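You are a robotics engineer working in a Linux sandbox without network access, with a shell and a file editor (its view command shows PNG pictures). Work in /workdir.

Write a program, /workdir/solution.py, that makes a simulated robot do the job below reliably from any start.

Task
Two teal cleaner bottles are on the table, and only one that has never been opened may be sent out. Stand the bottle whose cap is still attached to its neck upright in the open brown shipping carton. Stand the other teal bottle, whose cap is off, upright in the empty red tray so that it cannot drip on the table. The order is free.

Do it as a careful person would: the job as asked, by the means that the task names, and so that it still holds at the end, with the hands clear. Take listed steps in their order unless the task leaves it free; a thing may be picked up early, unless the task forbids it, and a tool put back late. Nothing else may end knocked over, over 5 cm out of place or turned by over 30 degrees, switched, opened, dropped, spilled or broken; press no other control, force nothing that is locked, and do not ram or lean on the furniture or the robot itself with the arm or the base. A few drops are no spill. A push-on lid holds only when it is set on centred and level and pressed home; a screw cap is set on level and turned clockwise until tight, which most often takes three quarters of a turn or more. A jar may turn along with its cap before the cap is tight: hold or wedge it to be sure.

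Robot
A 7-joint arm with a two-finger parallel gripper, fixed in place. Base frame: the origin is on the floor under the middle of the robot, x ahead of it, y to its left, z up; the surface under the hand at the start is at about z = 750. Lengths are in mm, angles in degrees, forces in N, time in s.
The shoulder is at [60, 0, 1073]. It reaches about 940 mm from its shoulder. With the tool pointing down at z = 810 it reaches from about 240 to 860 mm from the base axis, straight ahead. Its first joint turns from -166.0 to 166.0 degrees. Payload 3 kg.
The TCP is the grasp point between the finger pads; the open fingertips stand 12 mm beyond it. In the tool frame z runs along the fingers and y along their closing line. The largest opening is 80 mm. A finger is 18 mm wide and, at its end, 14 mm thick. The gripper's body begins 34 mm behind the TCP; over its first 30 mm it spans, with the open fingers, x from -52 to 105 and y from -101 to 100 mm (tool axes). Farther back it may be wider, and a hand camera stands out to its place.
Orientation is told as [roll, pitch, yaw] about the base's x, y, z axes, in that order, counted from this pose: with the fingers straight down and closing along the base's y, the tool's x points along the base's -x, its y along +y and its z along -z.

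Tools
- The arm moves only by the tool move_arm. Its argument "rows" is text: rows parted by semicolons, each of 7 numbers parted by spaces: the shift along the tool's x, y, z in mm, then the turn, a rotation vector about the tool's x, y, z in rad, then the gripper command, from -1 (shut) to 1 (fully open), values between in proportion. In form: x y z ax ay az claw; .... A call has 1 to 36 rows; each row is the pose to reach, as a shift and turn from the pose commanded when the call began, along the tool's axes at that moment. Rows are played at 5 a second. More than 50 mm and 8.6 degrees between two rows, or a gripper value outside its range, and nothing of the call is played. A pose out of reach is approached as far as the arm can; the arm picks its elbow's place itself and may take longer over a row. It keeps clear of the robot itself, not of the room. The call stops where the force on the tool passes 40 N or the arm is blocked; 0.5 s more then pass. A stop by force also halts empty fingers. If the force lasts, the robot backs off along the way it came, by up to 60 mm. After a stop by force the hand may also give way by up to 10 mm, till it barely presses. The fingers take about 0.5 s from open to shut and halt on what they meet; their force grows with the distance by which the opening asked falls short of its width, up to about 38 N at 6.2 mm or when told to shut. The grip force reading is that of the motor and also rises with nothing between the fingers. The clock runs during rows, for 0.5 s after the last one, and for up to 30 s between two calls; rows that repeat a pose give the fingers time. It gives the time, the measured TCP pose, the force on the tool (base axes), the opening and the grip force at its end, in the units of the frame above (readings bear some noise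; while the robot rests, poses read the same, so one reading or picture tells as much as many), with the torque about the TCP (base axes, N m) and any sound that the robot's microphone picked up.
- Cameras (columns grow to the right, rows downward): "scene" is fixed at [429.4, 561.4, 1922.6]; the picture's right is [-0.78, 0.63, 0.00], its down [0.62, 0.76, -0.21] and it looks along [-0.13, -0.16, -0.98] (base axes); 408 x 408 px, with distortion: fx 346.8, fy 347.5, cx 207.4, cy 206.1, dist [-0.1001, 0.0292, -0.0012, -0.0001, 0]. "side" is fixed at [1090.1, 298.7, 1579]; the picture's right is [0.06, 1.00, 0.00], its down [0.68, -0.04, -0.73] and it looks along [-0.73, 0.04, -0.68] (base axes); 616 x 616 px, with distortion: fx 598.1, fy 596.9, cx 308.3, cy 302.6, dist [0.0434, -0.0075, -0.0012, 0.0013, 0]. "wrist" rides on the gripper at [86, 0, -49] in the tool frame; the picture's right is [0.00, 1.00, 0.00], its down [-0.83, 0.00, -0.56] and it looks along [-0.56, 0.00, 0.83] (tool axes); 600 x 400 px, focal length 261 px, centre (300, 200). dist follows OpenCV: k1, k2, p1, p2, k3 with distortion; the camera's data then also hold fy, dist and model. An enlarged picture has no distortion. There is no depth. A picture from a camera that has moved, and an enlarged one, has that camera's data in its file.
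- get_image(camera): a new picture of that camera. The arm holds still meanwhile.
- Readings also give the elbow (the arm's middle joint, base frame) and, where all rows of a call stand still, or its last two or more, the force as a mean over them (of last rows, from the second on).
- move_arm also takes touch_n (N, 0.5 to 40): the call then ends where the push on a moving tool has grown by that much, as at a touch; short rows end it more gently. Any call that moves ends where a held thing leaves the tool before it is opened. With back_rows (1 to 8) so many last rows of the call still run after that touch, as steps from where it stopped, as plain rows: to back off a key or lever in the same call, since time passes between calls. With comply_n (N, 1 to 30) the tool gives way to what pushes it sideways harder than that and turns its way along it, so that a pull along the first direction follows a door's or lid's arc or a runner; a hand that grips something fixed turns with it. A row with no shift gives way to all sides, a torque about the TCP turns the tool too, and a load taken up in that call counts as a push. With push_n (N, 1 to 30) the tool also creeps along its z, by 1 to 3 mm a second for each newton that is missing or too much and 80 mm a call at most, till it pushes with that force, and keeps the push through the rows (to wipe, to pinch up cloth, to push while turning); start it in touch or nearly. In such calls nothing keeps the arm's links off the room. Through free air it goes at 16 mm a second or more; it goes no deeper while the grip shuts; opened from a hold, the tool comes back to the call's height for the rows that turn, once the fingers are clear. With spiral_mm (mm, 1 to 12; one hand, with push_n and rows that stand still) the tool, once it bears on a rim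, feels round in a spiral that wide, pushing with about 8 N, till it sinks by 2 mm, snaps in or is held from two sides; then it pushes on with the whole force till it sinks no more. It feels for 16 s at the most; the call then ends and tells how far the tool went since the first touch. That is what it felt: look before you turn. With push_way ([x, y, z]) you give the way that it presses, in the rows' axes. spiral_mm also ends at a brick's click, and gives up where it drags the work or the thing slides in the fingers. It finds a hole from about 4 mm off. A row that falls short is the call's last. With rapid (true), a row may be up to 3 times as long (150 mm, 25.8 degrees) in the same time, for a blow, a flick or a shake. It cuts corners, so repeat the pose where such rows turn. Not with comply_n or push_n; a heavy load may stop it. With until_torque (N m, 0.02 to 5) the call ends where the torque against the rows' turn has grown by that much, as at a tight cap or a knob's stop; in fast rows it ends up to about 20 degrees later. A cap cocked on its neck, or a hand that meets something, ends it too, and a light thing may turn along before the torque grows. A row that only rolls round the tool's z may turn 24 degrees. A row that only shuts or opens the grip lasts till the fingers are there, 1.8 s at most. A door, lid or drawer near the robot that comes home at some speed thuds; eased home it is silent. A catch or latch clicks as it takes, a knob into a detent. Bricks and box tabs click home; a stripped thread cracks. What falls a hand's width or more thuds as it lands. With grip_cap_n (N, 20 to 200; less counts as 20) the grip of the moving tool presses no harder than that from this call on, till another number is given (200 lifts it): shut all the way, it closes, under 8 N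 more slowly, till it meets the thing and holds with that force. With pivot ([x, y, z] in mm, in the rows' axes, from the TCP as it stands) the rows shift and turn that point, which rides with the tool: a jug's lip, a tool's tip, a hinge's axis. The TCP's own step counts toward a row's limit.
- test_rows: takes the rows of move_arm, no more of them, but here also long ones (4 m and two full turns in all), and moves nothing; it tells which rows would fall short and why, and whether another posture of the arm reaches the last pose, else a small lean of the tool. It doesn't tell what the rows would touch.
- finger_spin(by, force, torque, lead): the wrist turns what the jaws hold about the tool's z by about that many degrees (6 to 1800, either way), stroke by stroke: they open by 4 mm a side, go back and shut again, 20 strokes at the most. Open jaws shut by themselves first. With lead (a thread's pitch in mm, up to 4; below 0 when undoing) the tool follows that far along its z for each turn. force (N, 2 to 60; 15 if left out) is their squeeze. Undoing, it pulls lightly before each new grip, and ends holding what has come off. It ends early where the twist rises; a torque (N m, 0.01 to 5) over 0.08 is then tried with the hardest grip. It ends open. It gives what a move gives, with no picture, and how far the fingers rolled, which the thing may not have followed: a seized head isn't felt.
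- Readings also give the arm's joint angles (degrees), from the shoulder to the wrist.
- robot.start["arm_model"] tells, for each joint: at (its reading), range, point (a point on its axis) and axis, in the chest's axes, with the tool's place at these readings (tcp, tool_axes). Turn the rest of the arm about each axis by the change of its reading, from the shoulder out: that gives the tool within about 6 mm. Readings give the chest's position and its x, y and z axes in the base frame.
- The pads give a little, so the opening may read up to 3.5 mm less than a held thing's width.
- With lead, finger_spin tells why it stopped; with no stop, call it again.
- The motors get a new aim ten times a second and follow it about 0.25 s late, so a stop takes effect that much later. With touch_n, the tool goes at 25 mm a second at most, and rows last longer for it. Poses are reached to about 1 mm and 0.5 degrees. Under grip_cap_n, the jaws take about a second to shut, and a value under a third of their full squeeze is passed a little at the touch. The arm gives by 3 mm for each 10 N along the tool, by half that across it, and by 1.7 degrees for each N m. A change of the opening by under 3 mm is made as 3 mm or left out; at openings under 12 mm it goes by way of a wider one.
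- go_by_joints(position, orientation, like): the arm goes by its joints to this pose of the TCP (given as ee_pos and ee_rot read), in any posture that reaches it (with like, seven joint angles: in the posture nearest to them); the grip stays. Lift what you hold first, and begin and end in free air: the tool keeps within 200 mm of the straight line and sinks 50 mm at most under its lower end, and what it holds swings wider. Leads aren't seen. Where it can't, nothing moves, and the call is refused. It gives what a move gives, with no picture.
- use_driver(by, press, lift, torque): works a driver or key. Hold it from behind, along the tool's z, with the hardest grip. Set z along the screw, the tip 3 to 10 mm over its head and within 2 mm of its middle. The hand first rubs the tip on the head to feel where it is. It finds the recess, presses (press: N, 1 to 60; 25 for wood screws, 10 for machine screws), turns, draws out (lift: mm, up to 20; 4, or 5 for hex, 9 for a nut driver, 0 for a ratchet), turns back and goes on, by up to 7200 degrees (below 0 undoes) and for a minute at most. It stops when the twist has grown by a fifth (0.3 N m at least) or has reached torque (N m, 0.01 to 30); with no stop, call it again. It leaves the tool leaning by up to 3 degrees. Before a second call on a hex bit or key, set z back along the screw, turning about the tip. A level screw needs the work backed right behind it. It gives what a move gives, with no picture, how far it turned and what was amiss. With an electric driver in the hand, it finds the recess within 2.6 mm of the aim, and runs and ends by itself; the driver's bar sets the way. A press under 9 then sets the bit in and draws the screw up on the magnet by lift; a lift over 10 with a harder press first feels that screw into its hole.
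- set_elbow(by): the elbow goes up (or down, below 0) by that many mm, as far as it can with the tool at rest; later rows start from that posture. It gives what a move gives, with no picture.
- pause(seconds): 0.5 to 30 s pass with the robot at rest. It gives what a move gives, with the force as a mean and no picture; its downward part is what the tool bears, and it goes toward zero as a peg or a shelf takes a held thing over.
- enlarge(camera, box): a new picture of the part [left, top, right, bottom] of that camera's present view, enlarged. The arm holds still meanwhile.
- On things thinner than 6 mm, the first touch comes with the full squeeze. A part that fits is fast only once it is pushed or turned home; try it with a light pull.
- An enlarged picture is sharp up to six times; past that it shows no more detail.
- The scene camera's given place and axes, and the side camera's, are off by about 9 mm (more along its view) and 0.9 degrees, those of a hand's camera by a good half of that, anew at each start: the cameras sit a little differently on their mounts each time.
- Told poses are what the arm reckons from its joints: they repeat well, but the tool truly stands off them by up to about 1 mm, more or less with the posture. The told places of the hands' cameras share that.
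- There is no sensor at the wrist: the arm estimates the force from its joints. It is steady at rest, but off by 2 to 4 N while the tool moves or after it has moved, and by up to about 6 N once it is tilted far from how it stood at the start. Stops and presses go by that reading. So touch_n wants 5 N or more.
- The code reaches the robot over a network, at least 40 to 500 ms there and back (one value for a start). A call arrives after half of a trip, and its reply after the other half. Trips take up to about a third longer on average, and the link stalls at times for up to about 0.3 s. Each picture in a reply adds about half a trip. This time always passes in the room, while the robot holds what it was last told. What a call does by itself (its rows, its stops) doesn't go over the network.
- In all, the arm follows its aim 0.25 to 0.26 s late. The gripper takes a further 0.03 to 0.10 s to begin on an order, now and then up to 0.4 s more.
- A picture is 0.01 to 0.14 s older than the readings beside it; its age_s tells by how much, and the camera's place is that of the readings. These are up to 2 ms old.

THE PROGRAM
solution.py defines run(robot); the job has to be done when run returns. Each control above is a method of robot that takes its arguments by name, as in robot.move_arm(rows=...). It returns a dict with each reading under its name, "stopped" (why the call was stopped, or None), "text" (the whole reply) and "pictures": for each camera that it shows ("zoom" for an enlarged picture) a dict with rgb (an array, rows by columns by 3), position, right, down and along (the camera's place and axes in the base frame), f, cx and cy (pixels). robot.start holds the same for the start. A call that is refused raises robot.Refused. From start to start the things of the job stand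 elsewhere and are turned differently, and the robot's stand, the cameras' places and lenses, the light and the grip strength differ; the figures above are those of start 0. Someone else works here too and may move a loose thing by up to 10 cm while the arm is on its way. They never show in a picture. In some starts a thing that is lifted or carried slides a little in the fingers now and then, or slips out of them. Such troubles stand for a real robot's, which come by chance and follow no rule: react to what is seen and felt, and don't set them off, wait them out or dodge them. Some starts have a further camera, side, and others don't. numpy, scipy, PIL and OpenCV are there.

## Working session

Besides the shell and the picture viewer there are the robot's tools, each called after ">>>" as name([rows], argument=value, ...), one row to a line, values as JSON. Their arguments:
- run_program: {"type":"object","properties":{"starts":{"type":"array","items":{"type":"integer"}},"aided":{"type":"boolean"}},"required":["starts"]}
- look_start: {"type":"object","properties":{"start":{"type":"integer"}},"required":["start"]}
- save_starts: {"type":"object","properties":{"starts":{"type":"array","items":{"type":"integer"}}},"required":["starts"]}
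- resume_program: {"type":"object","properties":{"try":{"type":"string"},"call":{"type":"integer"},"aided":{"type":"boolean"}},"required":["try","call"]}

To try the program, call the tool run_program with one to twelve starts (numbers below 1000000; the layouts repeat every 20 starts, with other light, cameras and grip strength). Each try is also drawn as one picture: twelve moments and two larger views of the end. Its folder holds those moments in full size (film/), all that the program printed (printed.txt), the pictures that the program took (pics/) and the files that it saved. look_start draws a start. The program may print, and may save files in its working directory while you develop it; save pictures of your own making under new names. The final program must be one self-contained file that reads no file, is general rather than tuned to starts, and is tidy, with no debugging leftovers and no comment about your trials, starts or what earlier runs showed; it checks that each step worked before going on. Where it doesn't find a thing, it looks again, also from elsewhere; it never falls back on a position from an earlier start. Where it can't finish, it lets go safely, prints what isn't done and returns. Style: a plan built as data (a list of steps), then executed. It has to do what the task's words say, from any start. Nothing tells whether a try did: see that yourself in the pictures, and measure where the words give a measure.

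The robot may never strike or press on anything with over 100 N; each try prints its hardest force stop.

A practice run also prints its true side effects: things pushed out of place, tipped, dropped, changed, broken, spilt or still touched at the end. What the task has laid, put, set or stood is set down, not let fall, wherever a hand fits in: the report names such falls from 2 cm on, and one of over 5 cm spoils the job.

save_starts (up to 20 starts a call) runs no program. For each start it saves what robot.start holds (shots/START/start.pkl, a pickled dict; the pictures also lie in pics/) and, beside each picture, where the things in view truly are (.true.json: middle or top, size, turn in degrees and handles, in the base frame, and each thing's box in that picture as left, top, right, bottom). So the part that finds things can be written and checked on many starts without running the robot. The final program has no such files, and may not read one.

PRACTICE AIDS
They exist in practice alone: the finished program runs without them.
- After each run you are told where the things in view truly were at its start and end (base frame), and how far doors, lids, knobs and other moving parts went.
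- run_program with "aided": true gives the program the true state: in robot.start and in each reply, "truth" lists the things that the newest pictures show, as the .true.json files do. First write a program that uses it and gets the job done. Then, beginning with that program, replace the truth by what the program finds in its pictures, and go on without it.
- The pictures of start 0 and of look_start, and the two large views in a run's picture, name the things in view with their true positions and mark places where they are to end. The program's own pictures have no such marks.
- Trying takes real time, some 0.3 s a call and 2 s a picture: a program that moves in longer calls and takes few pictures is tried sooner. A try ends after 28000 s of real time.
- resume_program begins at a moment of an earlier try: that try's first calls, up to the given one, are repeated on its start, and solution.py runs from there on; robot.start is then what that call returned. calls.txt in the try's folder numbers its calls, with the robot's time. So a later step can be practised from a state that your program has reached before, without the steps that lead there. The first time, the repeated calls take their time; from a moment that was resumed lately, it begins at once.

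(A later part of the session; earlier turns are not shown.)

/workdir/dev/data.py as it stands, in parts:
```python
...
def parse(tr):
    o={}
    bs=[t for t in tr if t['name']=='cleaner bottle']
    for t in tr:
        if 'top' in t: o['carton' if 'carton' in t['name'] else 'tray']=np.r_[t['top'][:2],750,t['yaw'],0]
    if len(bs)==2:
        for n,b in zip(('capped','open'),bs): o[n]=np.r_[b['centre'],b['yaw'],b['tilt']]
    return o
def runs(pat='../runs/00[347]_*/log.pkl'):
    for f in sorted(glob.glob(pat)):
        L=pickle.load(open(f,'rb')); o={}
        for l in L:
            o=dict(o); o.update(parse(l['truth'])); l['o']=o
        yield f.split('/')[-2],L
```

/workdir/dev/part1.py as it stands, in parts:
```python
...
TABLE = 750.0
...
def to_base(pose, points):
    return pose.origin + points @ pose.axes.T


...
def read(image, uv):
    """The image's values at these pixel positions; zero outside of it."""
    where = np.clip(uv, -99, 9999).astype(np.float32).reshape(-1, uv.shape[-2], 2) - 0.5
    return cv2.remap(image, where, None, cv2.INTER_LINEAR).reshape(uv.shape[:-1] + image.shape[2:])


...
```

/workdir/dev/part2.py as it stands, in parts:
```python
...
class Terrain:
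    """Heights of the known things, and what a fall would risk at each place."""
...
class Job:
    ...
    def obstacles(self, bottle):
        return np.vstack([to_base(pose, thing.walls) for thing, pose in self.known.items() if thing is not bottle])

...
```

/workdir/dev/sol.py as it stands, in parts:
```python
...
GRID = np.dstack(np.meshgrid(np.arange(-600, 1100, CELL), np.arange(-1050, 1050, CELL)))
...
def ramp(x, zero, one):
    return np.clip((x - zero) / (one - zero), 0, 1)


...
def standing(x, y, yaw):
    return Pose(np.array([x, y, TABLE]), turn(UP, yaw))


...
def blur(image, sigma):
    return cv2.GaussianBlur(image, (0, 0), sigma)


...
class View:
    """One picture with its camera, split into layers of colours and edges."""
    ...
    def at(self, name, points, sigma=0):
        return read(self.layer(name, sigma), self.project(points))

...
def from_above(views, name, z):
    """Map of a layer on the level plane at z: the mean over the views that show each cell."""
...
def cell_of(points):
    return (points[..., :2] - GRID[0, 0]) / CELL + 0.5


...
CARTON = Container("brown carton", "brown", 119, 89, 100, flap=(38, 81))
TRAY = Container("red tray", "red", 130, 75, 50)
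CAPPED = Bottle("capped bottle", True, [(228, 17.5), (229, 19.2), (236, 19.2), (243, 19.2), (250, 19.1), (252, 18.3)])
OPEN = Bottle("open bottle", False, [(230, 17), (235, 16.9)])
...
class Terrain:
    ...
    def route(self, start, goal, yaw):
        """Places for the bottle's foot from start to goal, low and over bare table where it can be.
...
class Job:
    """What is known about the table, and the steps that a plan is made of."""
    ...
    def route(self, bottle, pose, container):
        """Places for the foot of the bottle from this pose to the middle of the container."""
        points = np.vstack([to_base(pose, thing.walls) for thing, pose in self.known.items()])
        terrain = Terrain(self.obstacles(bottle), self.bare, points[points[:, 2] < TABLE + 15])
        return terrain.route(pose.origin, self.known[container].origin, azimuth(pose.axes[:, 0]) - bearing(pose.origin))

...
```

```bash
cd /workdir/dev; cat part2.py; cat build.sh; cat data.py; cat pics.py
```

```text
# ---------------------------------------------------------------- the arm

GRIP = 235.0        # height on a bottle at which the pads hold it
CARRY = 74.0        # least height of a carried bottle's foot over the table
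TWIST = -15.0       # the usual twist: the hand camera looks back from the far side
HAND_BOXES = np.array([[(-11, 38, -34), (11, 70, 12)], [(-11, -70, -34), (11, -38, 12)],
                       [(-52, -101, -64), (105, 101, -34)], [(-60, -105, -210), (110, 105, -64)]])


def hand_at(aim):
    """The hand's pose for an aim: x, y, z, twist from the outward bearing, and forward tilt."""
    axes = turn(UP, bearing(aim) + aim[3]) @ turn(Y, -aim[4]) @ np.diag([1.0, -1.0, -1.0])
    return Pose(np.array(aim[:3], float), axes)


def shifted(aim, shift):
    return np.r_[aim[:3] + shift, aim[3:]]


def backed_off(aim, distance):
    return shifted(aim, -distance * hand_at(aim).axes[:, 2])


def stretch(aim):
    """The distance from the shoulder to the wrist."""
    hand = hand_at(aim)
    along = hand.axes[:, 2]
    arm = hand.origin - 207 * along - SHOULDER
    return np.linalg.norm(arm - 88 * unit(arm - (arm @ along) * along))


def hand_clearance(aim, points):
    """The least distance from the open hand to these points and to the table."""
    hand = hand_at(aim)
    middle, half = HAND_BOXES.mean(1), np.ptp(HAND_BOXES, axis=1) / 2
    lowest = (to_base(hand, middle)[:, 2] - half @ np.abs(hand.axes[2])).min()
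    outside = (np.abs(to_local(hand, points)[:, None] - middle) - half).max(2)
    return min(lowest - TABLE, outside.min(initial=999))


class Arm:
    """The arm, its jaws and its camera."""

    def __init__(self, robot):
        self.robot, self.reply = robot, robot.start
        self.opening = 80.0
        self.mount = np.zeros(4)

    @property
    def pose(self):
        turned = Rotation.from_euler("xyz", self.reply["ee_rot"], degrees=True).as_matrix()
        return Pose(np.array(self.reply["ee_pos"], float), turned @ np.diag([-1.0, 1.0, -1.0]))

    @property
    def aim(self):
        origin, axes = self.pose
        heading = azimuth(axes[:, 1]) + 90
        tilt = np.degrees(np.arctan2(axes[:, 2] @ turn(UP, heading)[:, 0], -axes[2, 2]))
        return np.r_[origin, (heading - bearing(origin) + 315) % 360 - 315, tilt]

    @property
    def holding(self):
        return self.opening == 0 and self.reply["width"] > 20

    def play(self, rows, **options):
        """Play rows of shift and turn with the jaws as they are set; returns why it stopped."""
        text = ";".join(" ".join(f"{v:.4f}" for v in (*row, self.opening / 40 - 1)) for row in rows)
        self.reply = self.robot.move_arm(rows=text, **options)
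        l = self.reply; note("  ", l["time_s"], np.round(self.aim, 1).tolist(), "F", l["wrist_force"], "w", l["width"], len(rows), str(l["stopped"] or "")[:70], [x for x in l["text"].split("\n") if x.startswith("heard") or "short" in x] or "")  #DEV
        return self.reply["stopped"]

    def set_jaws(self, opening, rows):
        self.opening = opening
        self.play(np.zeros((rows, 6)))

    def move(self, *aims, pace=40, within=6, **options):
        """Go through these aims at pace mm a row. With touch_n, returns whether it touched."""
        path = np.array([self.aim, *aims], float)
        steps = np.diff(path, axis=0)
        turns = np.hypot(np.diff([bearing(aim) + aim[3] for aim in path]), steps[:, 4])
        effort = np.r_[0, np.cumsum(np.maximum(np.linalg.norm(steps[:, :3], axis=1) / pace, turns / 6) + 1e-6)]
        marks = np.linspace(0, effort[-1], int(np.ceil(effort[-1])) + 1)[1:]
        poses = [hand_at([np.interp(mark, effort, column) for column in path.T]) for mark in [*marks, marks[-1]]]
        size, loaded = (26 if turns.sum() > 150 else 36), self.holding
        for first in range(0, len(poses), size):
            hand = self.pose
            stopped = self.play([np.r_[to_local(hand, origin), Rotation.from_matrix(hand.axes.T @ axes).as_rotvec()]
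                                 for origin, axes in poses[first:first + size]], **options)
            if loaded and not self.holding:
                raise Setback("the bottle slipped out of the fingers")
            if stopped and "touch_n" in options:
                return True
            if stopped:
                raise Setback(f"the arm stopped: {stopped}")
        if np.linalg.norm(self.pose.origin - path[-1, :3]) > within:
            raise Setback("the arm fell short of its aim")
        return False

    def view(self):
        return View(self.robot.get_image(camera="wrist")["pictures"]["wrist"], True, self.mount)

    def rise(self):
        """Bring the hand straight up, clear of the things on the table."""
        aim = self.aim
        if aim[2] < 1100:
            inward = polar(min(radius(aim), 700), bearing(aim), 1130)
            self.move(np.r_[aim[:2], max(aim[2], 1045), aim[3:]], np.r_[inward, aim[3:]], within=40)

    def look_from(self, aim):
        self.rise()
        self.move(aim, within=40)
        return self.view()

    def look_at(self, point):
        r = radius(point)
        tilt = 22 + 0.1 * np.clip(r - 680, 0, 200)
        return self.look_from(np.r_[polar(np.clip(r - 40, 380, 640), bearing(point), 1200), TWIST, tilt])


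# ---------------------------------------------------------------- the way to carry a bottle

class Terrain:
    """Heights of the known things, and what a fall would risk at each place."""

    FOOT = np.vstack([OPEN.rings[1, ::2, :2], OPEN.rings[1, ::9, :2] / 2])

    def __init__(self, points, bare, on_table):
        heights = np.zeros(GRID.shape[:2], np.float32)
        cells = np.clip(cell_of(points).astype(int), 0, np.array(heights.shape[::-1]) - 1)
        np.maximum.at(heights, (cells[:, 1], cells[:, 0]), points[:, 2] - TABLE)
        self.heights = cv2.dilate(heights, cv2.getStructuringElement(cv2.MORPH_ELLIPSE, (7, 7)))
        # The table surely spans the places where things stand, and runs on behind them.
        behind = on_table[:, :2] + 200 * unit(on_table[:, :2].mean(0) - SHOULDER[:2])
        outline = cv2.convexHull(cell_of(np.vstack([on_table[:, :2], behind])).astype(np.int32))
        table = cv2.fillConvexPoly(np.zeros(heights.shape, np.uint8), outline, 1) * IN_REACH
        inland = CELL * cv2.distanceTransform(table, cv2.DIST_L2, 3)
        self.risk = 1 + 3 * (1 - bare) + 2 * ramp(inland, 150, 50) + 100 * ramp(inland, 45, 0)

    def highest_under(self, spots, yaw):
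        """The highest thing under a bottle at these spots that keeps this yaw to the bearing."""
        heading = unit(spots - SHOULDER[:2]).view(complex) * np.exp(1j * np.radians(yaw))
        foot = spots.view(complex) + heading * (self.FOOT @ [1, 1j])
        cells = cell_of(np.stack([foot.real, foot.imag], -1))
        return read(self.heights, cells.reshape(len(spots), -1, 2)).reshape(foot.shape).max(-1)

    def route(self, start, goal, yaw):
        """Places for the bottle's foot from start to goal, low and over bare table where it can be.

        yaw is the bottle's yaw counted from the bearing.
        """
        start, goal = start[:2], goal[:2]
        choices = lattice(np.radians(np.arange(0, 360, 10)), np.arange(-160, 161, 40), np.arange(-160, 161, 40))
        gate = goal + min(200, 0.8 * apart(start, goal)) * np.c_[np.cos(choices[:, 0]), np.sin(choices[:, 0])]
        corners = np.stack(np.broadcast_arrays(start, (start + gate) / 2 + choices[:, 1:], gate, goal), 1)
        share = (np.arange(15)[:, None] + 0.5) / 15
        legs = np.diff(corners, axis=1)[:, :, None]
        spots = (corners[:, :-1, None] + share * legs).reshape(len(corners), -1, 2)
        under = self.highest_under(spots, yaw)
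        risk = read(self.risk, cell_of(spots)) + 3 * (under > 20) + 0.08 * np.maximum(under - 50, 0)
        best = corners[(risk * np.repeat(np.linalg.norm(legs, axis=3)[..., 0], 15, 1)).sum(1).argmin()]
        spots = np.vstack([start, along_lines([best], 6)[0], goal])
        gone = np.r_[0, np.cumsum(apart(spots[1:], spots[:-1]))]
        needed = np.maximum(self.highest_under(spots[None], yaw)[0] + 24, CARRY)
        heights = (needed - 1.5 * np.abs(gone[:, None] - gone)).max(1)
        return np.c_[spots, TABLE + heights]


# ---------------------------------------------------------------- the steps

class Job:
    """What is known about the table, and the steps that a plan is made of."""

    def __init__(self, robot):
        self.robot, self.arm = robot, Arm(robot)
        self.known = {}
        self.bare = np.ones(GRID.shape[:2], np.float32)
        self.middle = self.arm.pose.origin
        self.held = None        # the bottle's pose in the hand's frame
        self.trail = []         # aims that led here from where the bottle was picked up

    def obstacles(self, bottle):
        return np.vstack([to_base(pose, thing.walls) for thing, pose in self.known.items() if thing is not bottle])

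    def route(self, bottle, pose, container):
        """Places for the foot of the bottle from this pose to the middle of the container."""
        points = np.vstack([to_base(pose, thing.walls) for thing, pose in self.known.items()])
        terrain = Terrain(self.obstacles(bottle), self.bare, points[points[:, 2] < TABLE + 15])
        return terrain.route(pose.origin, self.known[container].origin, azimuth(pose.axes[:, 0]) - bearing(pose.origin))

    def sweep(self, point, wide):
        """Views from several places around this point."""
        stations = [(520, 25, 34), (520, 0, 34), (520, -25, 34)]
        if wide:
            stations = [(470, -55, 38), (600, -18, 42), (600, 18, 42), (470, 55, 38), (400, 0, 20)]
        return [self.arm.look_from(np.r_[polar(r, bearing(point) + aside, 1250), TWIST, tilt])
                for r, aside, tilt in stations]

    def find(self, thing):
        """Look closely at the thing where it was last seen, and search wider until it is found."""
        for attempt in range(4):
            lead = self.known.pop(thing, None)
            if lead:
                views = [self.arm.look_at(lead.origin)]
                pose = self.spot(thing, views, lead)
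                if pose and apart(pose.origin, lead.origin) < 50:
                    return views
                if pose:
                    continue
            lead = thing.search(self.sweep(lead.origin if lead else self.middle, wide=attempt % 2))
            if lead:
                self.known[thing] = lead
        raise Setback(f"the {thing.name} was not found")

    def spot(self, thing, views, lead):
        """The thing's pose in these views, at the lead or elsewhere; it is noted as known."""
        pose = thing.confirm(views, lead)
        if not pose:
            lead = thing.search(views)
            pose = lead and thing.confirm(views, lead)
        if pose:
            self.known[thing] = pose
        return pose

    def survey(self):
        """Look over the table, measure the hand camera's mount and note where the things are."""
        fixed = [View(picture, False) for name, picture in self.robot.start["pictures"].items() if name != "wrist"]
        if fixed:
            teal = blur(from_above(fixed, "teal", TABLE + 150), 4) * IN_REACH
            if teal.max() > 0.2:
                self.middle = GRID[teal > 0.5 * teal.max()].mean(0)
        for wide in (False, True):
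            views = self.sweep(self.middle, wide)
            mount, contrast = measure_mount(views, self.arm.pose)
            note("mount", mount, contrast)  #DEV
            if contrast > 0.4:
                break
        else:
            raise Setback("the finger pads were not seen")
        self.arm.mount = mount
        for view in views:
            view.remount(mount)
        self.bare = blur(ramp(from_above(views, "bare", TABLE) + from_above(views, "teal", TABLE), 0, 0.7), 6)
        for thing in (CAPPED, OPEN, CARTON, TRAY):
            lead = thing.search(views)
            if lead:
                self.known[thing] = lead

    def locate(self, bottle, container):
        """Look at the container, then at the bottle and its neighbour."""
        self.find(container)
        views = self.find(bottle)
        other = OPEN if bottle is CAPPED else CAPPED
        if other in self.known and apart(self.known[other].origin, self.known[bottle].origin) < 250:
            self.spot(other, views, self.known[other])

    def choose_grip(self, bottle, container):
        """The least tilt that reaches the whole way, and a twist that keeps the hand off the rest."""
        pose, points = self.known[bottle], self.obstacles(bottle)
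        way = self.route(bottle, pose, container)
        tilt = next((tilt for tilt in range(0, 45, 5)
                     if max(stretch(np.r_[foot + GRIP * UP, TWIST, tilt]) for foot in way[::4]) < 680), 45)
        aims = [np.r_[pose.origin + GRIP * UP, TWIST + more, tilt] for more in (0, 15, -20, -40, -60, -80)]
        return max(aims, key=lambda aim: min(hand_clearance(aim, points), 8))

    def grasp(self, bottle, container):
        """Centre the hand over the bottle by sight, go down and take it by its neck."""
        aim = self.choose_grip(bottle, container)
        for _ in range(4):
            self.arm.move(backed_off(aim, 65))
            pose = self.spot(bottle, [self.arm.view()], self.known[bottle])
            if not pose or apart(pose.origin, aim) > 30:
                raise Setback(f"the {bottle.name} is no longer where it was")
            off, aim[:2] = apart(pose.origin, aim), pose.origin[:2]
            if off < 6:
                break
        self.arm.move(backed_off(aim, 50), aim, pace=15, within=4)
        self.arm.set_jaws(0, 4)
        if abs(self.arm.reply["width"] - bottle.neck_width) > 3.5:
            raise Setback(f"the fingers did not close on the neck of the {bottle.name}")
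        self.note_held(pose)
        self.trail = [aim]

    def note_held(self, pose):
        hand = self.arm.pose
        self.held = Pose(to_local(hand, pose.origin), hand.axes.T @ pose.axes)

    def held_pose(self):
        hand = self.arm.pose
        return Pose(to_base(hand, self.held.origin), hand.axes @ self.held.axes)

    def check_held(self, bottle, views):
        """See how the bottle now sits in the fingers: it may have slid or swung."""
        pose = self.held_pose()
        starts = [Pose(pose.origin - slide * pose.axes[:, 2], pose.axes) for slide in (0, 8, 16)]
        pose, value = max((bottle.refine(views, start, FREELY / 2, about=GRIP * UP) for start in starts),
                          key=lambda fit: fit[1])
        note("held", np.round(pose.origin - self.held_pose().origin, 1), np.round(pose.origin, 1), round(lean(pose), 1), round(value, 2))  #DEV
        if value > 0.5:
            self.note_held(pose)
        return self.held_pose()

    def aim_for(self, foot, twist, tilt):
        """The aim that brings the held bottle's foot to this place."""
        aim = np.r_[foot, twist, tilt]
        for _ in range(3):
            aim[:3] = foot - hand_at(aim).axes @ self.held.origin
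        return aim

    def carry_towards(self, bottle, container, stop_short):
        """Carry the bottle along a fresh route until it is this far from the container's middle."""
        way, goal = self.route(bottle, self.held_pose(), container), self.known[container].origin
        twist, tilt = self.arm.aim[3:]
        way = way[:np.flatnonzero(apart(way, goal) >= stop_short).max(initial=0) + 1]
        aims = [self.aim_for(foot, twist, tilt) for foot in way]
        self.trail += aims
        self.arm.move(*aims, pace=20, within=10)

    def glance(self, bottle, container):
        """With the bottle in hand, see how it hangs and whether the container is still in its place."""
        view, lead = self.arm.view(), self.known[container]
        pose = self.check_held(bottle, [view])
        if lean(pose) > 8:
            raise Setback(f"the {bottle.name} hangs askew")
        view.hide(to_base(pose, bottle.walls))
        fit = container.fit([view], lead)
        in_place = fit.on_edges > 0.43 and apart(fit.pose.origin, lead.origin) < 15
        if fit.in_view > 0.25 and not in_place and not self.spot(container, [view], lead):
            raise Setback(f"the {container.name} is no longer where it was")

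    def carry(self, bottle, container):
        """Carry the bottle up to the container and then over its middle, with a look at each place."""
        self.carry_towards(bottle, container, 215)
        self.glance(bottle, container)
        for _ in range(3):
            self.carry_towards(bottle, container, 0)
            self.glance(bottle, container)
            if apart(self.held_pose().origin, self.known[container].origin) < 15:
                return
        raise Setback(f"the {bottle.name} does not come over the {container.name}")

    def lower(self, bottle, floor):
        """Lower the held bottle until it is felt, and seen, to stand on this floor."""
        height = self.held_pose().origin[2] - floor
        if height > 30:
            self.arm.move(shifted(self.arm.aim, (25 - height) * UP), pace=15, within=10)
        for push in (8, 11, 14):
            height = self.held_pose().origin[2] - floor
            touched = self.arm.move(shifted(self.arm.aim, -(height + 12) * UP), pace=3, within=20, touch_n=push)
            if touched and self.held_pose().origin[2] < floor + 4:
                return
            if self.check_held(bottle, [self.arm.view()]).origin[2] < floor + 5 and touched:
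                return
        raise Setback(f"the {bottle.name} does not come to stand")

    def set_down(self, bottle, container):
        self.lower(bottle, TABLE + 3)

    def let_go(self, bottle, container=None):
        """Open in two stages and draw back, once the bottle is seen to be free of both fingers."""
        arm = self.arm
        pose = self.known[bottle] = self.held_pose()
        for _ in range(4):
            arm.set_jaws(bottle.neck_width + 6, 4)
            arm.set_jaws(80, 2)
            views, across = [arm.view()], arm.pose.axes[:, 1]
            starts = [Pose(pose.origin + aside * across, pose.axes) for aside in (0, -20, 20)]
            fit, _ = max((bottle.refine(views, start, ON_TABLE) for start in starts), key=lambda fit: fit[1])
            note("let go", np.round(to_local(arm.pose, to_base(fit, GRIP * UP)), 1), round(_, 2))  #DEV
            if abs(to_local(arm.pose, to_base(fit, GRIP * UP))[1]) < 14:
                break
            self.rock_free(bottle)
        self.held = None
        arm.move(backed_off(arm.aim, 70), pace=15, within=30)

    def rock_free(self, bottle):
        """A cap clings to a pad: hold the bottle down and rock the hand with the jaws close around it."""
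        arm, aim = self.arm, self.arm.aim
        arm.set_jaws(bottle.neck_width + 10, 3)
        swing = 0.12 * np.sin(np.linspace(0, 2 * np.pi, 17))
        arm.play(np.outer(np.r_[np.zeros(5), swing], [0, 0, 0, 1, 0, 0]), push_n=15, push_way=list(-arm.pose.axes[2]))
        arm.move(shifted(arm.aim, 6 * UP), within=15)
        arm.move(np.r_[aim[:2], arm.aim[2], aim[3:]], within=15)

    def confirm(self, bottle, container):
        """See that the bottle stands upright inside the container."""
        [view] = self.find(bottle)
        pose = self.known[bottle]
        free = bottle.refine([view], pose, FREELY)[0]
        view.hide(to_base(pose, bottle.walls))
        if not self.spot(container, [view], self.known.get(container, pose)):
            self.find(container)
        room = container.room(self.known[container], to_base(pose, bottle.rings[0]))
        note("confirm lean %.1f room %.1f" % (lean(free), room), np.round(free.origin))  #DEV
        if lean(free) > 8 or room < -8:
            raise Setback(f"the {bottle.name} does not stand in the {container.name}")

    def make_safe(self, bottle):
        """After a setback: take a held bottle back, set it down and clear the hand."""
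        arm = self.arm
        if self.held and arm.holding:
            here = np.argmin([np.linalg.norm(aim[:3] - arm.pose.origin) for aim in self.trail])
            for action in (lambda: arm.move(*self.trail[max(here, 1):0:-1], pace=20, within=30),
                           lambda: self.lower(bottle, TABLE)):
                try:
                    action()
                except Setback:
                    continue
        if self.held and arm.holding:
            self.let_go(bottle)
        elif arm.opening < 80:
            if self.held:
                self.known[bottle] = self.held_pose()
            self.held = None
            arm.set_jaws(80, 8)
            arm.move(backed_off(arm.aim, 60), pace=15, within=60)


# ---------------------------------------------------------------- the plan

DELIVERIES = {CAPPED: CARTON, OPEN: TRAY}
MOST_SETBACKS = 6

Step = namedtuple("Step", "action things")


def delivery(bottle):
    actions = (Job.locate, Job.grasp, Job.carry, Job.set_down, Job.let_go, Job.confirm)
    return [Step(action, (bottle, DELIVERIES[bottle])) for action in actions]


def build_plan():
    last_checks = [Step(Job.confirm, pair) for pair in DELIVERIES.items()]
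    return [Step(Job.survey, ()), *delivery(CAPPED), *delivery(OPEN), *last_checks[:1]]


def run(robot):
    job, plan = Job(robot), build_plan()
    setbacks, undone = [], []
    while plan:
        step = plan.pop(0)
        note("==", step.action.__name__, [t.name for t in step.things])  #DEV
        try:
            step.action(job, *step.things)
        except (Setback, robot.Refused) as trouble:
            print(f"{step.action.__name__}: {trouble}")
            note("!!", trouble)  #DEV
            if not step.things:
                undone = list(DELIVERIES)
                break
            bottle = step.things[0]
            try:
                job.make_safe(bottle)
            except (Setback, robot.Refused) as trouble:
                print(f"make_safe: {trouble}")
            while plan and plan[0].things == step.things:
                plan.pop(0)
            setbacks.append(bottle)
            if setbacks.count(bottle) < MOST_SETBACKS:
                plan = delivery(bottle) + plan
            else:
                undone.append(bottle)
                plan = [later for later in plan if later.things != step.things]
    for bottle in undone:
        print(f"Not done: the {bottle.name} does not stand in the {DELIVERIES[bottle].name}.")
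    if not undone:
        print("Both bottles stand where they belong.")
#!/bin/bash
cd /workdir/dev
if [ "$1" = final ]; then cat part1.py part2.py | grep -v '#DEV' > ../solution.py; else cat part1.py part2.py $1 > ../solution.py; fi
cat part1.py part2.py > sol.py
python3 -c "import ast;ast.parse(open('../solution.py').read())"
import pickle,glob,json,numpy as np,cv2
def axes(p): return np.array([p['right'],p['down'],p['along']],float).T
def project(p,P):
    c=(np.asarray(P,float)-p['position'])@axes(p)
    x,y=c[...,0]/c[...,2],c[...,1]/c[...,2]
    if 'dist' in p:
        k1,k2,p1,p2,k3=p['dist']; r=x*x+y*y; s=1+k1*r+k2*r*r+k3*r**3
        x,y=x*s+2*p1*x*y+p2*(r+2*x*x),y*s+p1*(r+2*y*y)+2*p2*x*y
    return np.stack([p['f']*x+p['cx'],p.get('fy',p['f'])*y+p['cy']],-1)
def parse(tr):
    o={}
    bs=[t for t in tr if t['name']=='cleaner bottle']
    for t in tr:
        if 'top' in t: o['carton' if 'carton' in t['name'] else 'tray']=np.r_[t['top'][:2],750,t['yaw'],0]
    if len(bs)==2:
        for n,b in zip(('capped','open'),bs): o[n]=np.r_[b['centre'],b['yaw'],b['tilt']]
    return o
def runs(pat='../runs/00[347]_*/log.pkl'):
    for f in sorted(glob.glob(pat)):
        L=pickle.load(open(f,'rb')); o={}
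        for l in L:
            o=dict(o); o.update(parse(l['truth'])); l['o']=o
        yield f.split('/')[-2],L
import json,re,numpy as np,cv2
from sol import *
def mount_of(run):
    for l in open(f'../runs/{run}/log.txt'):
        if l.startswith('mount'): return np.array(l[l.index('[')+1:l.index(']')].split(),float)
def pic(run,n,cam='wrist'):
    j=json.load(open(f'../runs/{run}/pics/{n:03d}_{cam}.json'))
    j['rgb']=cv2.imread(f'../runs/{run}/pics/{n:03d}_{cam}.png')[...,::-1].copy()
    return j
def view(run,n,mount=None):
    return View(pic(run,n),True,mount_of(run) if mount is None else mount)
```

```bash
cd /workdir/dev; python3 - <<'E'
s=open('part2.py').read()
s=s.replace("""        points = np.vstack([to_base(pose, thing.walls) for thing, pose in self.known.items()])
        terrain = Terrain(self.obstacles(bottle), self.bare, points[points[:, 2] < TABLE + 15])
""","""        points = self.obstacles(None)
        terrain = Terrain(self.obstacles(bottle), self.bare, points[points[:, 2] < TABLE + 15])
""")
open('part2.py','w').write(s)
E
./build.sh; ls ../runs; ls ../runs/019_start21 ../runs/019_start21/pics; ls *.py *.pkl; python3 -c "
import json,glob
print(json.load(open(glob.glob('../shots/0/pics/*scene.true.json')[0])))"
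```

```text
002_start0
003_start0
003_start11
003_start14
004_start1
004_start2
004_start20
004_start3
004_start4
004_start5
004_start6
004_start7
005_start3
006_start3
007_start10
007_start12
007_start13
007_start15
007_start16
007_start17
007_start18
007_start19
007_start8
007_start9
008_start1
008_start15
008_start2
008_start4
008_start5
008_start6
008_start8
008_start9
009_start5
010_start12
010_start19
010_start3
011_start12
012_start12
013_start12
013_start13
013_start19
013_start3
014_start0
014_start12
014_start19
014_start7
015_start19
016_start19
017_start19
018_start1
018_start2
018_start4
018_start5
019_start21
019_start22
019_start23
019_start24
019_start25
019_start26
019_start27
019_start28
019_start29
019_start30
020_start0
020_start12
020_start13
020_start19
020_start21
020_start26
020_start3
020_start30
020_start4
020_start7
021_start13
022_start7
023_start7
024_start1
024_start2
024_start5
024_start6
024_start8
024_start9
025_start9
026_start6
027_start9
028_start6
029_start1
029_start10
029_start11
029_start2
029_start5
029_start6
029_start8
029_start9
../runs/019_start21:
calls.txt
film
film.png
log.txt
pics
printed.txt
solution.py

../runs/019_start21/pics:
000_scene.json
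000_scene.png
000_side.json
000_side.png
000_wrist.json
000_wrist.png
005_wrist.json
005_wrist.png
008_wrist.json
008_wrist.png
010_wrist.json
010_wrist.png
013_wrist.json
013_wrist.png
015_wrist.json
015_wrist.png
017_wrist.json
017_wrist.png
022_wrist.json
022_wrist.png
025_wrist.json
025_wrist.png
031_wrist.json
031_wrist.png
036_wrist.json
036_wrist.png
038_wrist.json
038_wrist.png
041_wrist.json
041_wrist.png
043_wrist.json
043_wrist.png
052_wrist.json
052_wrist.png
055_wrist.json
055_wrist.png
057_wrist.json
057_wrist.png
062_wrist.json
062_wrist.png
068_wrist.json
068_wrist.png
071_wrist.json
071_wrist.png
073_wrist.json
073_wrist.png
075_wrist.json
075_wrist.png
078_wrist.json
078_wrist.png
080_wrist.json
080_wrist.png
083_wrist.json
083_wrist.png
085_wrist.json
085_wrist.png
088_wrist.json
088_wrist.png
090_wrist.json
090_wrist.png
093_wrist.json
093_wrist.png
095_wrist.json
095_wrist.png
097_wrist.json
097_wrist.png
100_wrist.json
100_wrist.png
102_wrist.json
102_wrist.png
105_wrist.json
105_wrist.png
107_wrist.json
107_wrist.png
109_wrist.json
109_wrist.png
112_wrist.json
112_wrist.png
114_wrist.json
114_wrist.png
116_wrist.json
116_wrist.png
118_wrist.json
118_wrist.png
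121_wrist.json
121_wrist.png
123_wrist.json
123_wrist.png
125_wrist.json
125_wrist.png
128_wrist.json
128_wrist.png
130_wrist.json
130_wrist.png
132_wrist.json
132_wrist.png
134_wrist.json
134_wrist.png
137_wrist.json
137_wrist.png
139_wrist.json
139_wrist.png
141_wrist.json
141_wrist.png
144_wrist.json
144_wrist.png
146_wrist.json
146_wrist.png
148_wrist.json
148_wrist.png
151_wrist.json
151_wrist.png
153_wrist.json
153_wrist.png
155_wrist.json
155_wrist.png
157_wrist.json
157_wrist.png
159_wrist.json
159_wrist.png
162_wrist.json
162_wrist.png
164_wrist.json
164_wrist.png
166_wrist.json
166_wrist.png
168_wrist.json
168_wrist.png
171_wrist.json
171_wrist.png
173_wrist.json
173_wrist.png
175_wrist.json
175_wrist.png
177_wrist.json
177_wrist.png
179_wrist.json
179_wrist.png
182_wrist.json
182_wrist.png
184_wrist.json
184_wrist.png
186_wrist.json
186_wrist.png
188_wrist.json
188_wrist.png
191_wrist.json
191_wrist.png
193_wrist.json
193_wrist.png
195_wrist.json
195_wrist.png
197_wrist.json
197_wrist.png
199_wrist.json
199_wrist.png
202_wrist.json
202_wrist.png
204_wrist.json
204_wrist.png
206_wrist.json
206_wrist.png
208_wrist.json
208_wrist.png
210_wrist.json
210_wrist.png
213_wrist.json
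213_wrist.png
215_wrist.json
215_wrist.png
217_wrist.json
217_wrist.png
219_wrist.json
219_wrist.png
221_wrist.json
221_wrist.png
224_wrist.json
224_wrist.png
226_wrist.json
226_wrist.png
aided1.py
aided2.py
cal_test.py
col.py
data.py
exp1.py
exp10.py
exp11.py
exp2.py
exp3.py
exp4.py
exp5.py
exp6.py
exp7.py
exp8.py
exp9.py
fitpad.py
fitpad2.py
fitprof.py
fitshape.py
lib0.py
lib1.py
mount.pkl
mount4.pkl
ov.py
ov1.py
pad.pkl
padview.py
part1.py
part2.py
pics.py
prof.pkl
prof.py
show1.py
show2.py
sil.py
sol.py
t0.py
t1.py
t2.py
t3.py
truecal.py
vis.py
{'time_s': 0.0, 'things': [{'name': 'cleaner bottle', 'centre': [471.0, 427.0, 874.0], 'size': [100.0, 62.0, 248.0], 'yaw': -37.0, 'tilt': 0, 'foot_top_z': [750.0, 998.0], 'box': [149, 240, 186, 264]}, {'name': 'shipping carton', 'top': [620.0, 190.0, 752.0], 'size': [230.0, 170.0], 'yaw': 161.0}, {'name': 'cleaner bottle', 'centre': [355.0, 526.0, 874.0], 'size': [100.0, 62.0, 248.0], 'yaw': 119.0, 'tilt': 0, 'foot_top_z': [750.0, 998.0], 'box': [201, 239, 236, 266]}, {'name': 'outgoing post tray', 'top': [89.0, 710.0, 752.0], 'size': [250.0, 140.0], 'yaw': 26.0}, {'name': 'lid', 'centre': [471.0, 427.0, 989.0], 'size': [40.0, 40.0, 24.0], 'yaw': -37.0, 'tilt': 0, 'foot_top_z': [977.0, 1001.0], 'box': [155, 241, 170, 256]}, {'name': 'shipping carton front flap', 'centre': [654.0, 291.0, 891.0], 'handles': [[659.0, 306.0, 923.0]], 'moves': 'turns', 'axis': [-0.95, 0.32, 0.0], 'pivot': [648.0, 274.0, 851.0], 'now': 115.0, 'shut_open': [0.0, 130.0], 'box': [48, 235, 129, 275]}, {'name': 'shipping carton back flap', 'centre': [586.0, 89.0, 891.0], 'handles': [[582.0, 75.0, 923.0]], 'moves': 'turns', 'axis': [0.95, -0.32, 0.0], 'pivot': [592.0, 106.0, 851.0], 'now': 115.0, 'shut_open': [0.0, 130.0], 'box': [27, 166, 112, 210]}, {'name':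 'shipping carton', 'centre': [620.0, 190.0, 800.0], 'size': [240.0, 180.0, 100.0], 'yaw': 161.0, 'tilt': 0, 'foot_top_z': [750.0, 850.0], 'box': [43, 185, 136, 263]}, {'name': 'paper roll', 'centre': [474.0, 622.0, 778.0], 'size': [52.0, 52.0, 57.0], 'yaw': -135.0, 'tilt': 0, 'foot_top_z': [750.0, 807.0], 'box': [200, 293, 216, 311]}, {'name': 'report', 'centre': [629.0, 516.0, 760.0], 'size': [140.0, 216.0, 7.0], 'yaw': -133.0, 'tilt': 0, 'foot_top_z': [757.0, 764.0], 'box': [114, 281, 184, 331]}, {'name': 'report', 'centre': [629.0, 516.0, 753.0], 'size': [140.0, 216.0, 7.0], 'yaw': -135.0, 'tilt': 0, 'foot_top_z': [750.0, 757.0], 'box': [113, 280, 185, 332]}]}
```

```bash
cd /workdir/dev; cat > routes.py <<'E'
import pickle,json,glob,time
from sol import *
import data
class R: pass
tiles=[]
for s in range(20):
    st=pickle.load(open(f'../shots/{s}/start.pkl','rb'))
    tr=json.load(open(glob.glob(f'../shots/{s}/pics/*scene.true.json')[0]))['things']
    o=data.parse(tr)
    if len(o)<4:
        for name,L in data.runs():
            if name.endswith(f'start{s}'): o=L[0]['o'] if len(L[0]['o'])==4 else next(l['o'] for l in L if len(l['o'])==4)
    r=R(); r.start=st
    job=Job(r)
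    for th,k in ((CAPPED,'capped'),(OPEN,'open'),(CARTON,'carton'),(TRAY,'tray')):
        job.known[th]=standing(o[k][0],o[k][1],o[k][3])
    v=View(st['pictures']['scene'],False)
    job.bare=blur(ramp(from_above([v], "bare", TABLE) + from_above([v], "teal", TABLE), 0, 0.7), 6)
    pts=np.dstack([GRID,np.full(GRID.shape[:2],TABLE)])
    top=np.clip(v.at('rgb',pts),0,255).astype(np.uint8).copy()
    t=time.time()
    for b,c,col in ((CAPPED,CARTON,(255,255,0)),(OPEN,TRAY,(255,0,255))):
        way=job.route(b,job.known[b],c)
        cv2.polylines(top,[cell_of(way).astype(np.int32)],False,col,1)
        print(s,b.name,round(way[:,2].max()-750),len(way)*6,end=' | ')
        job.known[b]=standing(*job.known[c].origin[:2],0)
    print(round(time.time()-t,2))
    m=cell_of(np.mean([p.origin for p in job.known.values()],0)).astype(int)
    top=np.pad(top,((100,100),(100,100),(0,0)))
    tiles.append(cv2.resize(top[m[1]+100-85:m[1]+100+85,m[0]+100-85:m[0]+100+85][::-1],None,fx=1.8,fy=1.8))
img=np.vstack([np.hstack(tiles[i:i+5]) for i in range(0,20,5)])
cv2.imwrite('../view/routes.png',img[...,::-1])
E
python3 routes.py
```

```text
0 capped bottle 137 312 | 0 open bottle 74 330 | 0.24
1 capped bottle 124 234 | 1 open bottle 74 366 | 0.14
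2 capped bottle 134 492 | 2 open bottle 74 318 | 0.14
3 capped bottle 146 666 | 3 open bottle 74 318 | 0.14
4 capped bottle 124 312 | 4 open bottle 74 222 | 0.14
5 capped bottle 124 306 | 5 open bottle 74 462 | 0.14
6 capped bottle 185 492 | 6 open bottle 74 216 | 0.14
7 capped bottle 205 210 | 7 open bottle 74 414 | 0.14
8 capped bottle 124 228 | 8 open bottle 74 318 | 0.14
9 capped bottle 124 234 | 9 open bottle 74 474 | 0.14
10 capped bottle 124 366 | 10 open bottle 74 378 | 0.14
11 capped bottle 205 660 | 11 open bottle 74 306 | 0.14
12 capped bottle 124 234 | 12 open bottle 74 510 | 0.17
13 capped bottle 205 204 | 13 open bottle 74 354 | 0.14
14 capped bottle 136 558 | 14 open bottle 74 402 | 0.14
15 capped bottle 124 432 | 15 open bottle 74 216 | 0.14
16 capped bottle 124 282 | 16 open bottle 74 372 | 0.14
17 capped bottle 205 234 | 17 open bottle 74 396 | 0.14
18 capped bottle 124 282 | 18 open bottle 74 330 | 0.14
19 capped bottle 124 354 | 19 open bottle 74 444 | 0.14
```

View /workdir/view/routes.png

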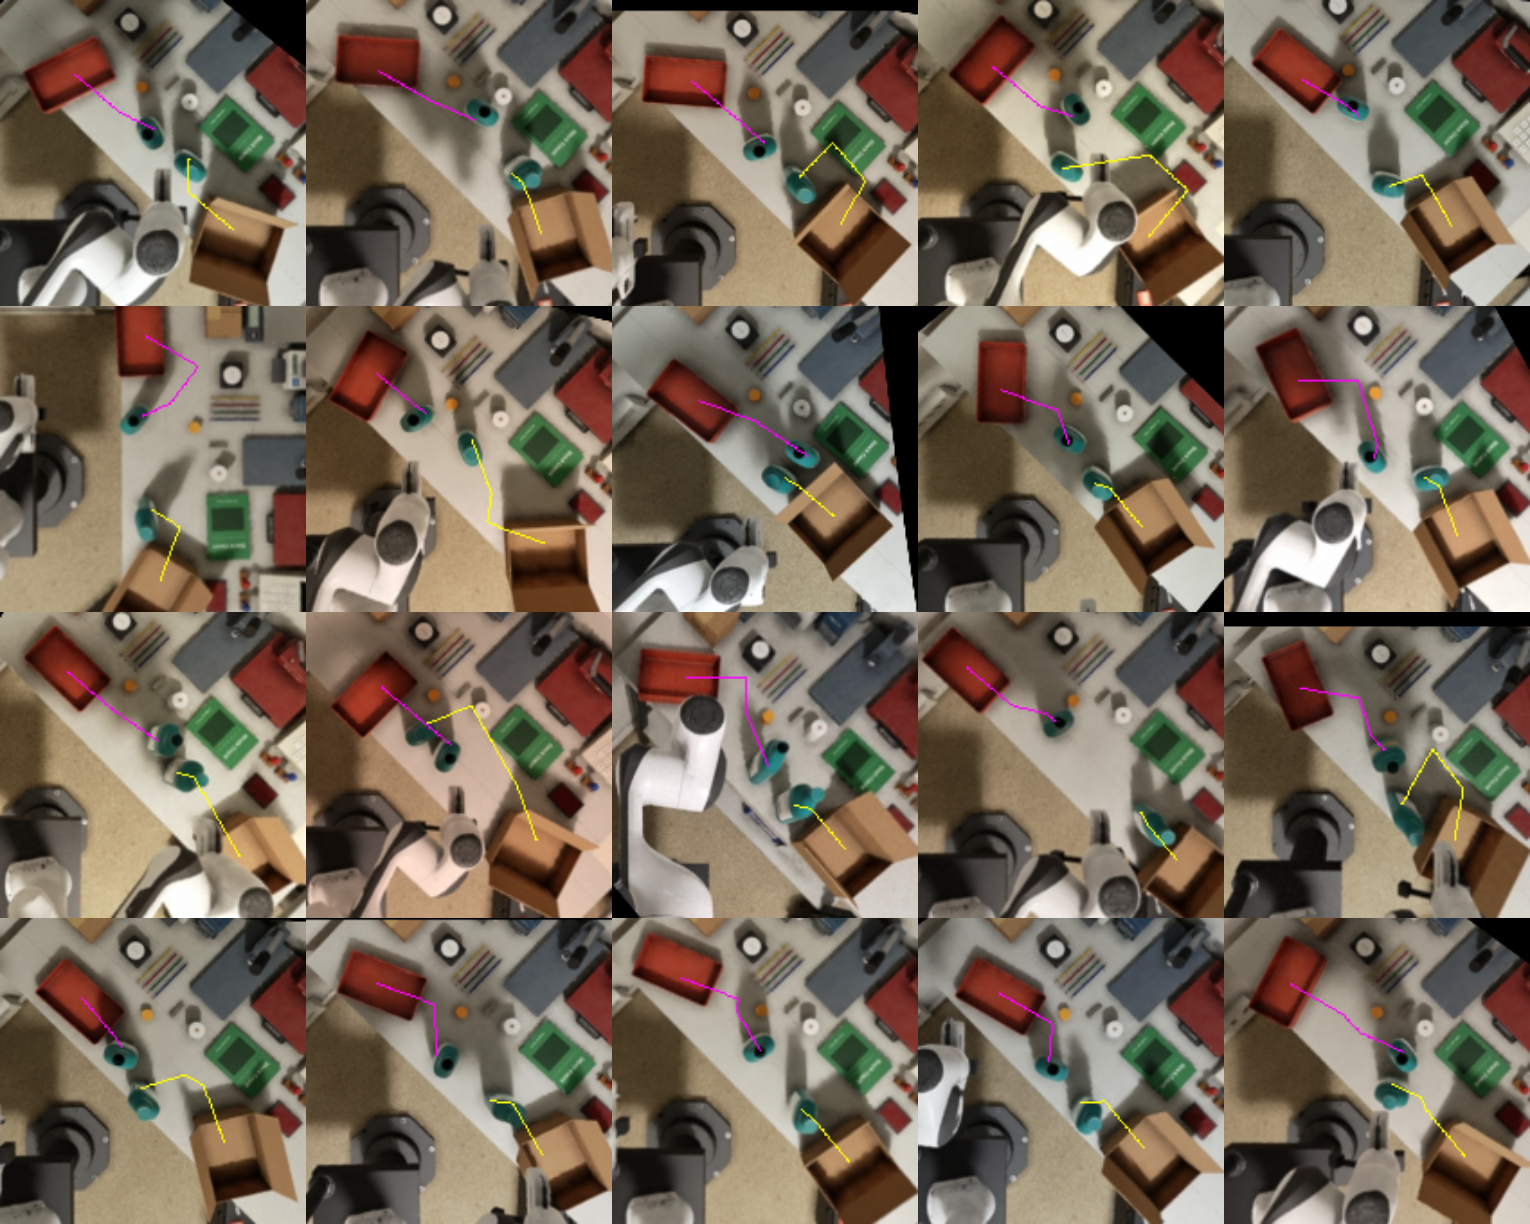

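```bash
cd /workdir/dev; sed -i 's/self.risk = 1 + 3 \* (1 - bare) + 2 \* ramp(inland, 150, 50) + 100 \* ramp(inland, 45, 0)/self.risk = 1 + 4 * (1 - bare) + 2 * ramp(inland, 90, 20) + 100 * ramp(inland, 20, 0)/' part2.py; ./build.sh; python3 routes.py
```

```text
0 capped bottle 124 342 | 0 open bottle 74 342 | 0.26
1 capped bottle 124 234 | 1 open bottle 74 426 | 0.14
2 capped bottle 205 210 | 2 open bottle 74 354 | 0.14
3 capped bottle 146 666 | 3 open bottle 74 318 | 0.14
4 capped bottle 124 276 | 4 open bottle 74 234 | 0.14
5 capped bottle 124 306 | 5 open bottle 74 492 | 0.14
6 capped bottle 134 522 | 6 open bottle 74 228 | 0.14
7 capped bottle 205 210 | 7 open bottle 74 414 | 0.15
8 capped bottle 124 216 | 8 open bottle 74 318 | 0.14
9 capped bottle 124 222 | 9 open bottle 74 546 | 0.13
10 capped bottle 124 354 | 10 open bottle 74 396 | 0.14
11 capped bottle 163 642 | 11 open bottle 74 318 | 0.14
12 capped bottle 124 234 | 12 open bottle 74 414 | 0.14
13 capped bottle 205 204 | 13 open bottle 74 354 | 0.14
14 capped bottle 136 558 | 14 open bottle 74 474 | 0.14
15 capped bottle 124 408 | 15 open bottle 74 216 | 0.14
16 capped bottle 124 258 | 16 open bottle 74 372 | 0.14
17 capped bottle 124 606 | 17 open bottle 74 408 | 0.14
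18 capped bottle 124 282 | 18 open bottle 74 306 | 0.14
19 capped bottle 124 342 | 19 open bottle 74 444 | 0.14
```

View /workdir/view/routes.png

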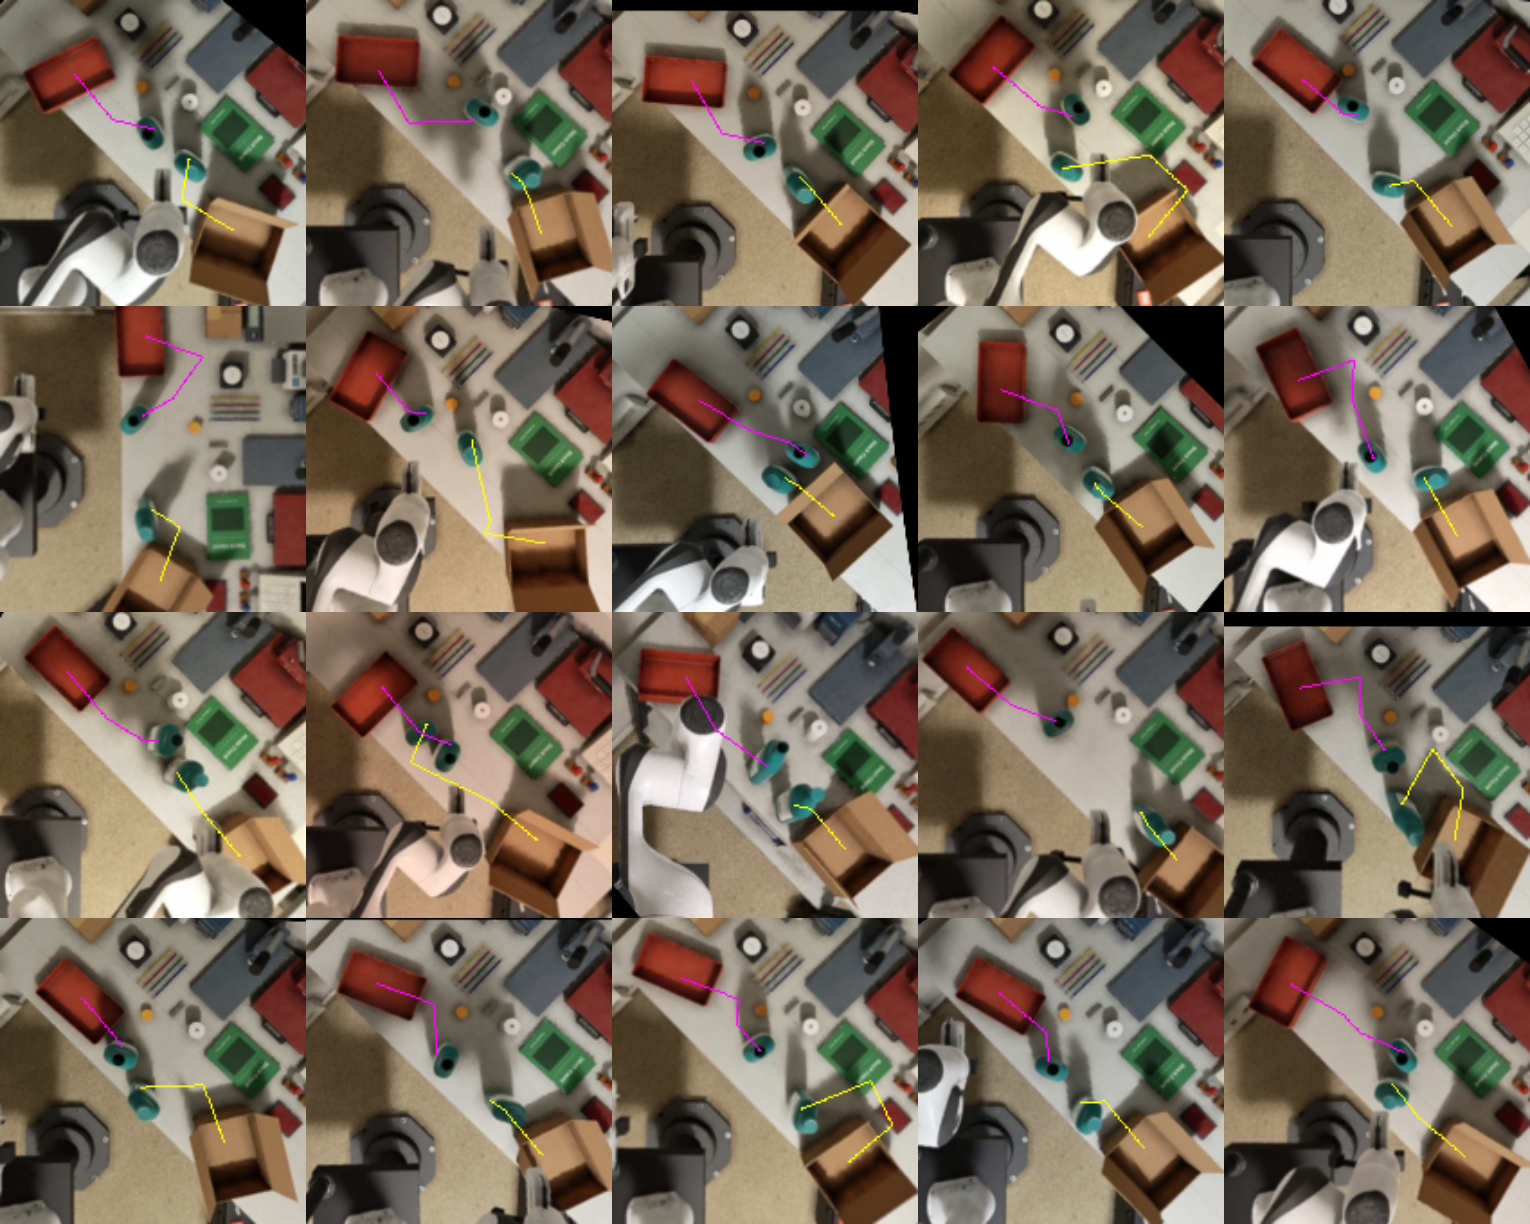

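```bash
cd /workdir/dev; sed -i 's/self.risk = 1 + 4 \* (1 - bare) + 2 \* ramp(inland, 90, 20) + 100 \* ramp(inland, 20, 0)/self.risk = 4 + 5 * (1 - bare) + 3 * ramp(inland, 90, 20) + 100 * ramp(inland, 20, 0)/; s/ + 3 \* (under > 20) + 0.08 \* np.maximum(under - 50, 0)/ + 3 * (under > 20) + 0.04 * under + 30 * (under > 220)/' part2.py; ./build.sh; python3 routes.py
```

```text
0 capped bottle 137 312 | 0 open bottle 74 342 | 0.26
1 capped bottle 137 222 | 1 open bottle 74 426 | 0.15
2 capped bottle 205 210 | 2 open bottle 74 354 | 0.14
3 capped bottle 205 372 | 3 open bottle 74 318 | 0.15
4 capped bottle 124 252 | 4 open bottle 74 234 | 0.14
5 capped bottle 124 306 | 5 open bottle 74 270 | 0.14
6 capped bottle 185 486 | 6 open bottle 74 216 | 0.14
7 capped bottle 205 210 | 7 open bottle 74 402 | 0.14
8 capped bottle 124 216 | 8 open bottle 74 294 | 0.14
9 capped bottle 124 222 | 9 open bottle 74 366 | 0.13
10 capped bottle 124 354 | 10 open bottle 74 390 | 0.14
11 capped bottle 163 642 | 11 open bottle 74 318 | 0.16
12 capped bottle 124 222 | 12 open bottle 74 414 | 0.15
13 capped bottle 205 204 | 13 open bottle 74 354 | 0.18
14 capped bottle 205 216 | 14 open bottle 74 402 | 0.14
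15 capped bottle 124 378 | 15 open bottle 74 216 | 0.15
16 capped bottle 124 258 | 16 open bottle 74 372 | 0.15
17 capped bottle 205 234 | 17 open bottle 74 390 | 0.15
18 capped bottle 124 258 | 18 open bottle 74 306 | 0.14
19 capped bottle 124 342 | 19 open bottle 74 438 | 0.16
```

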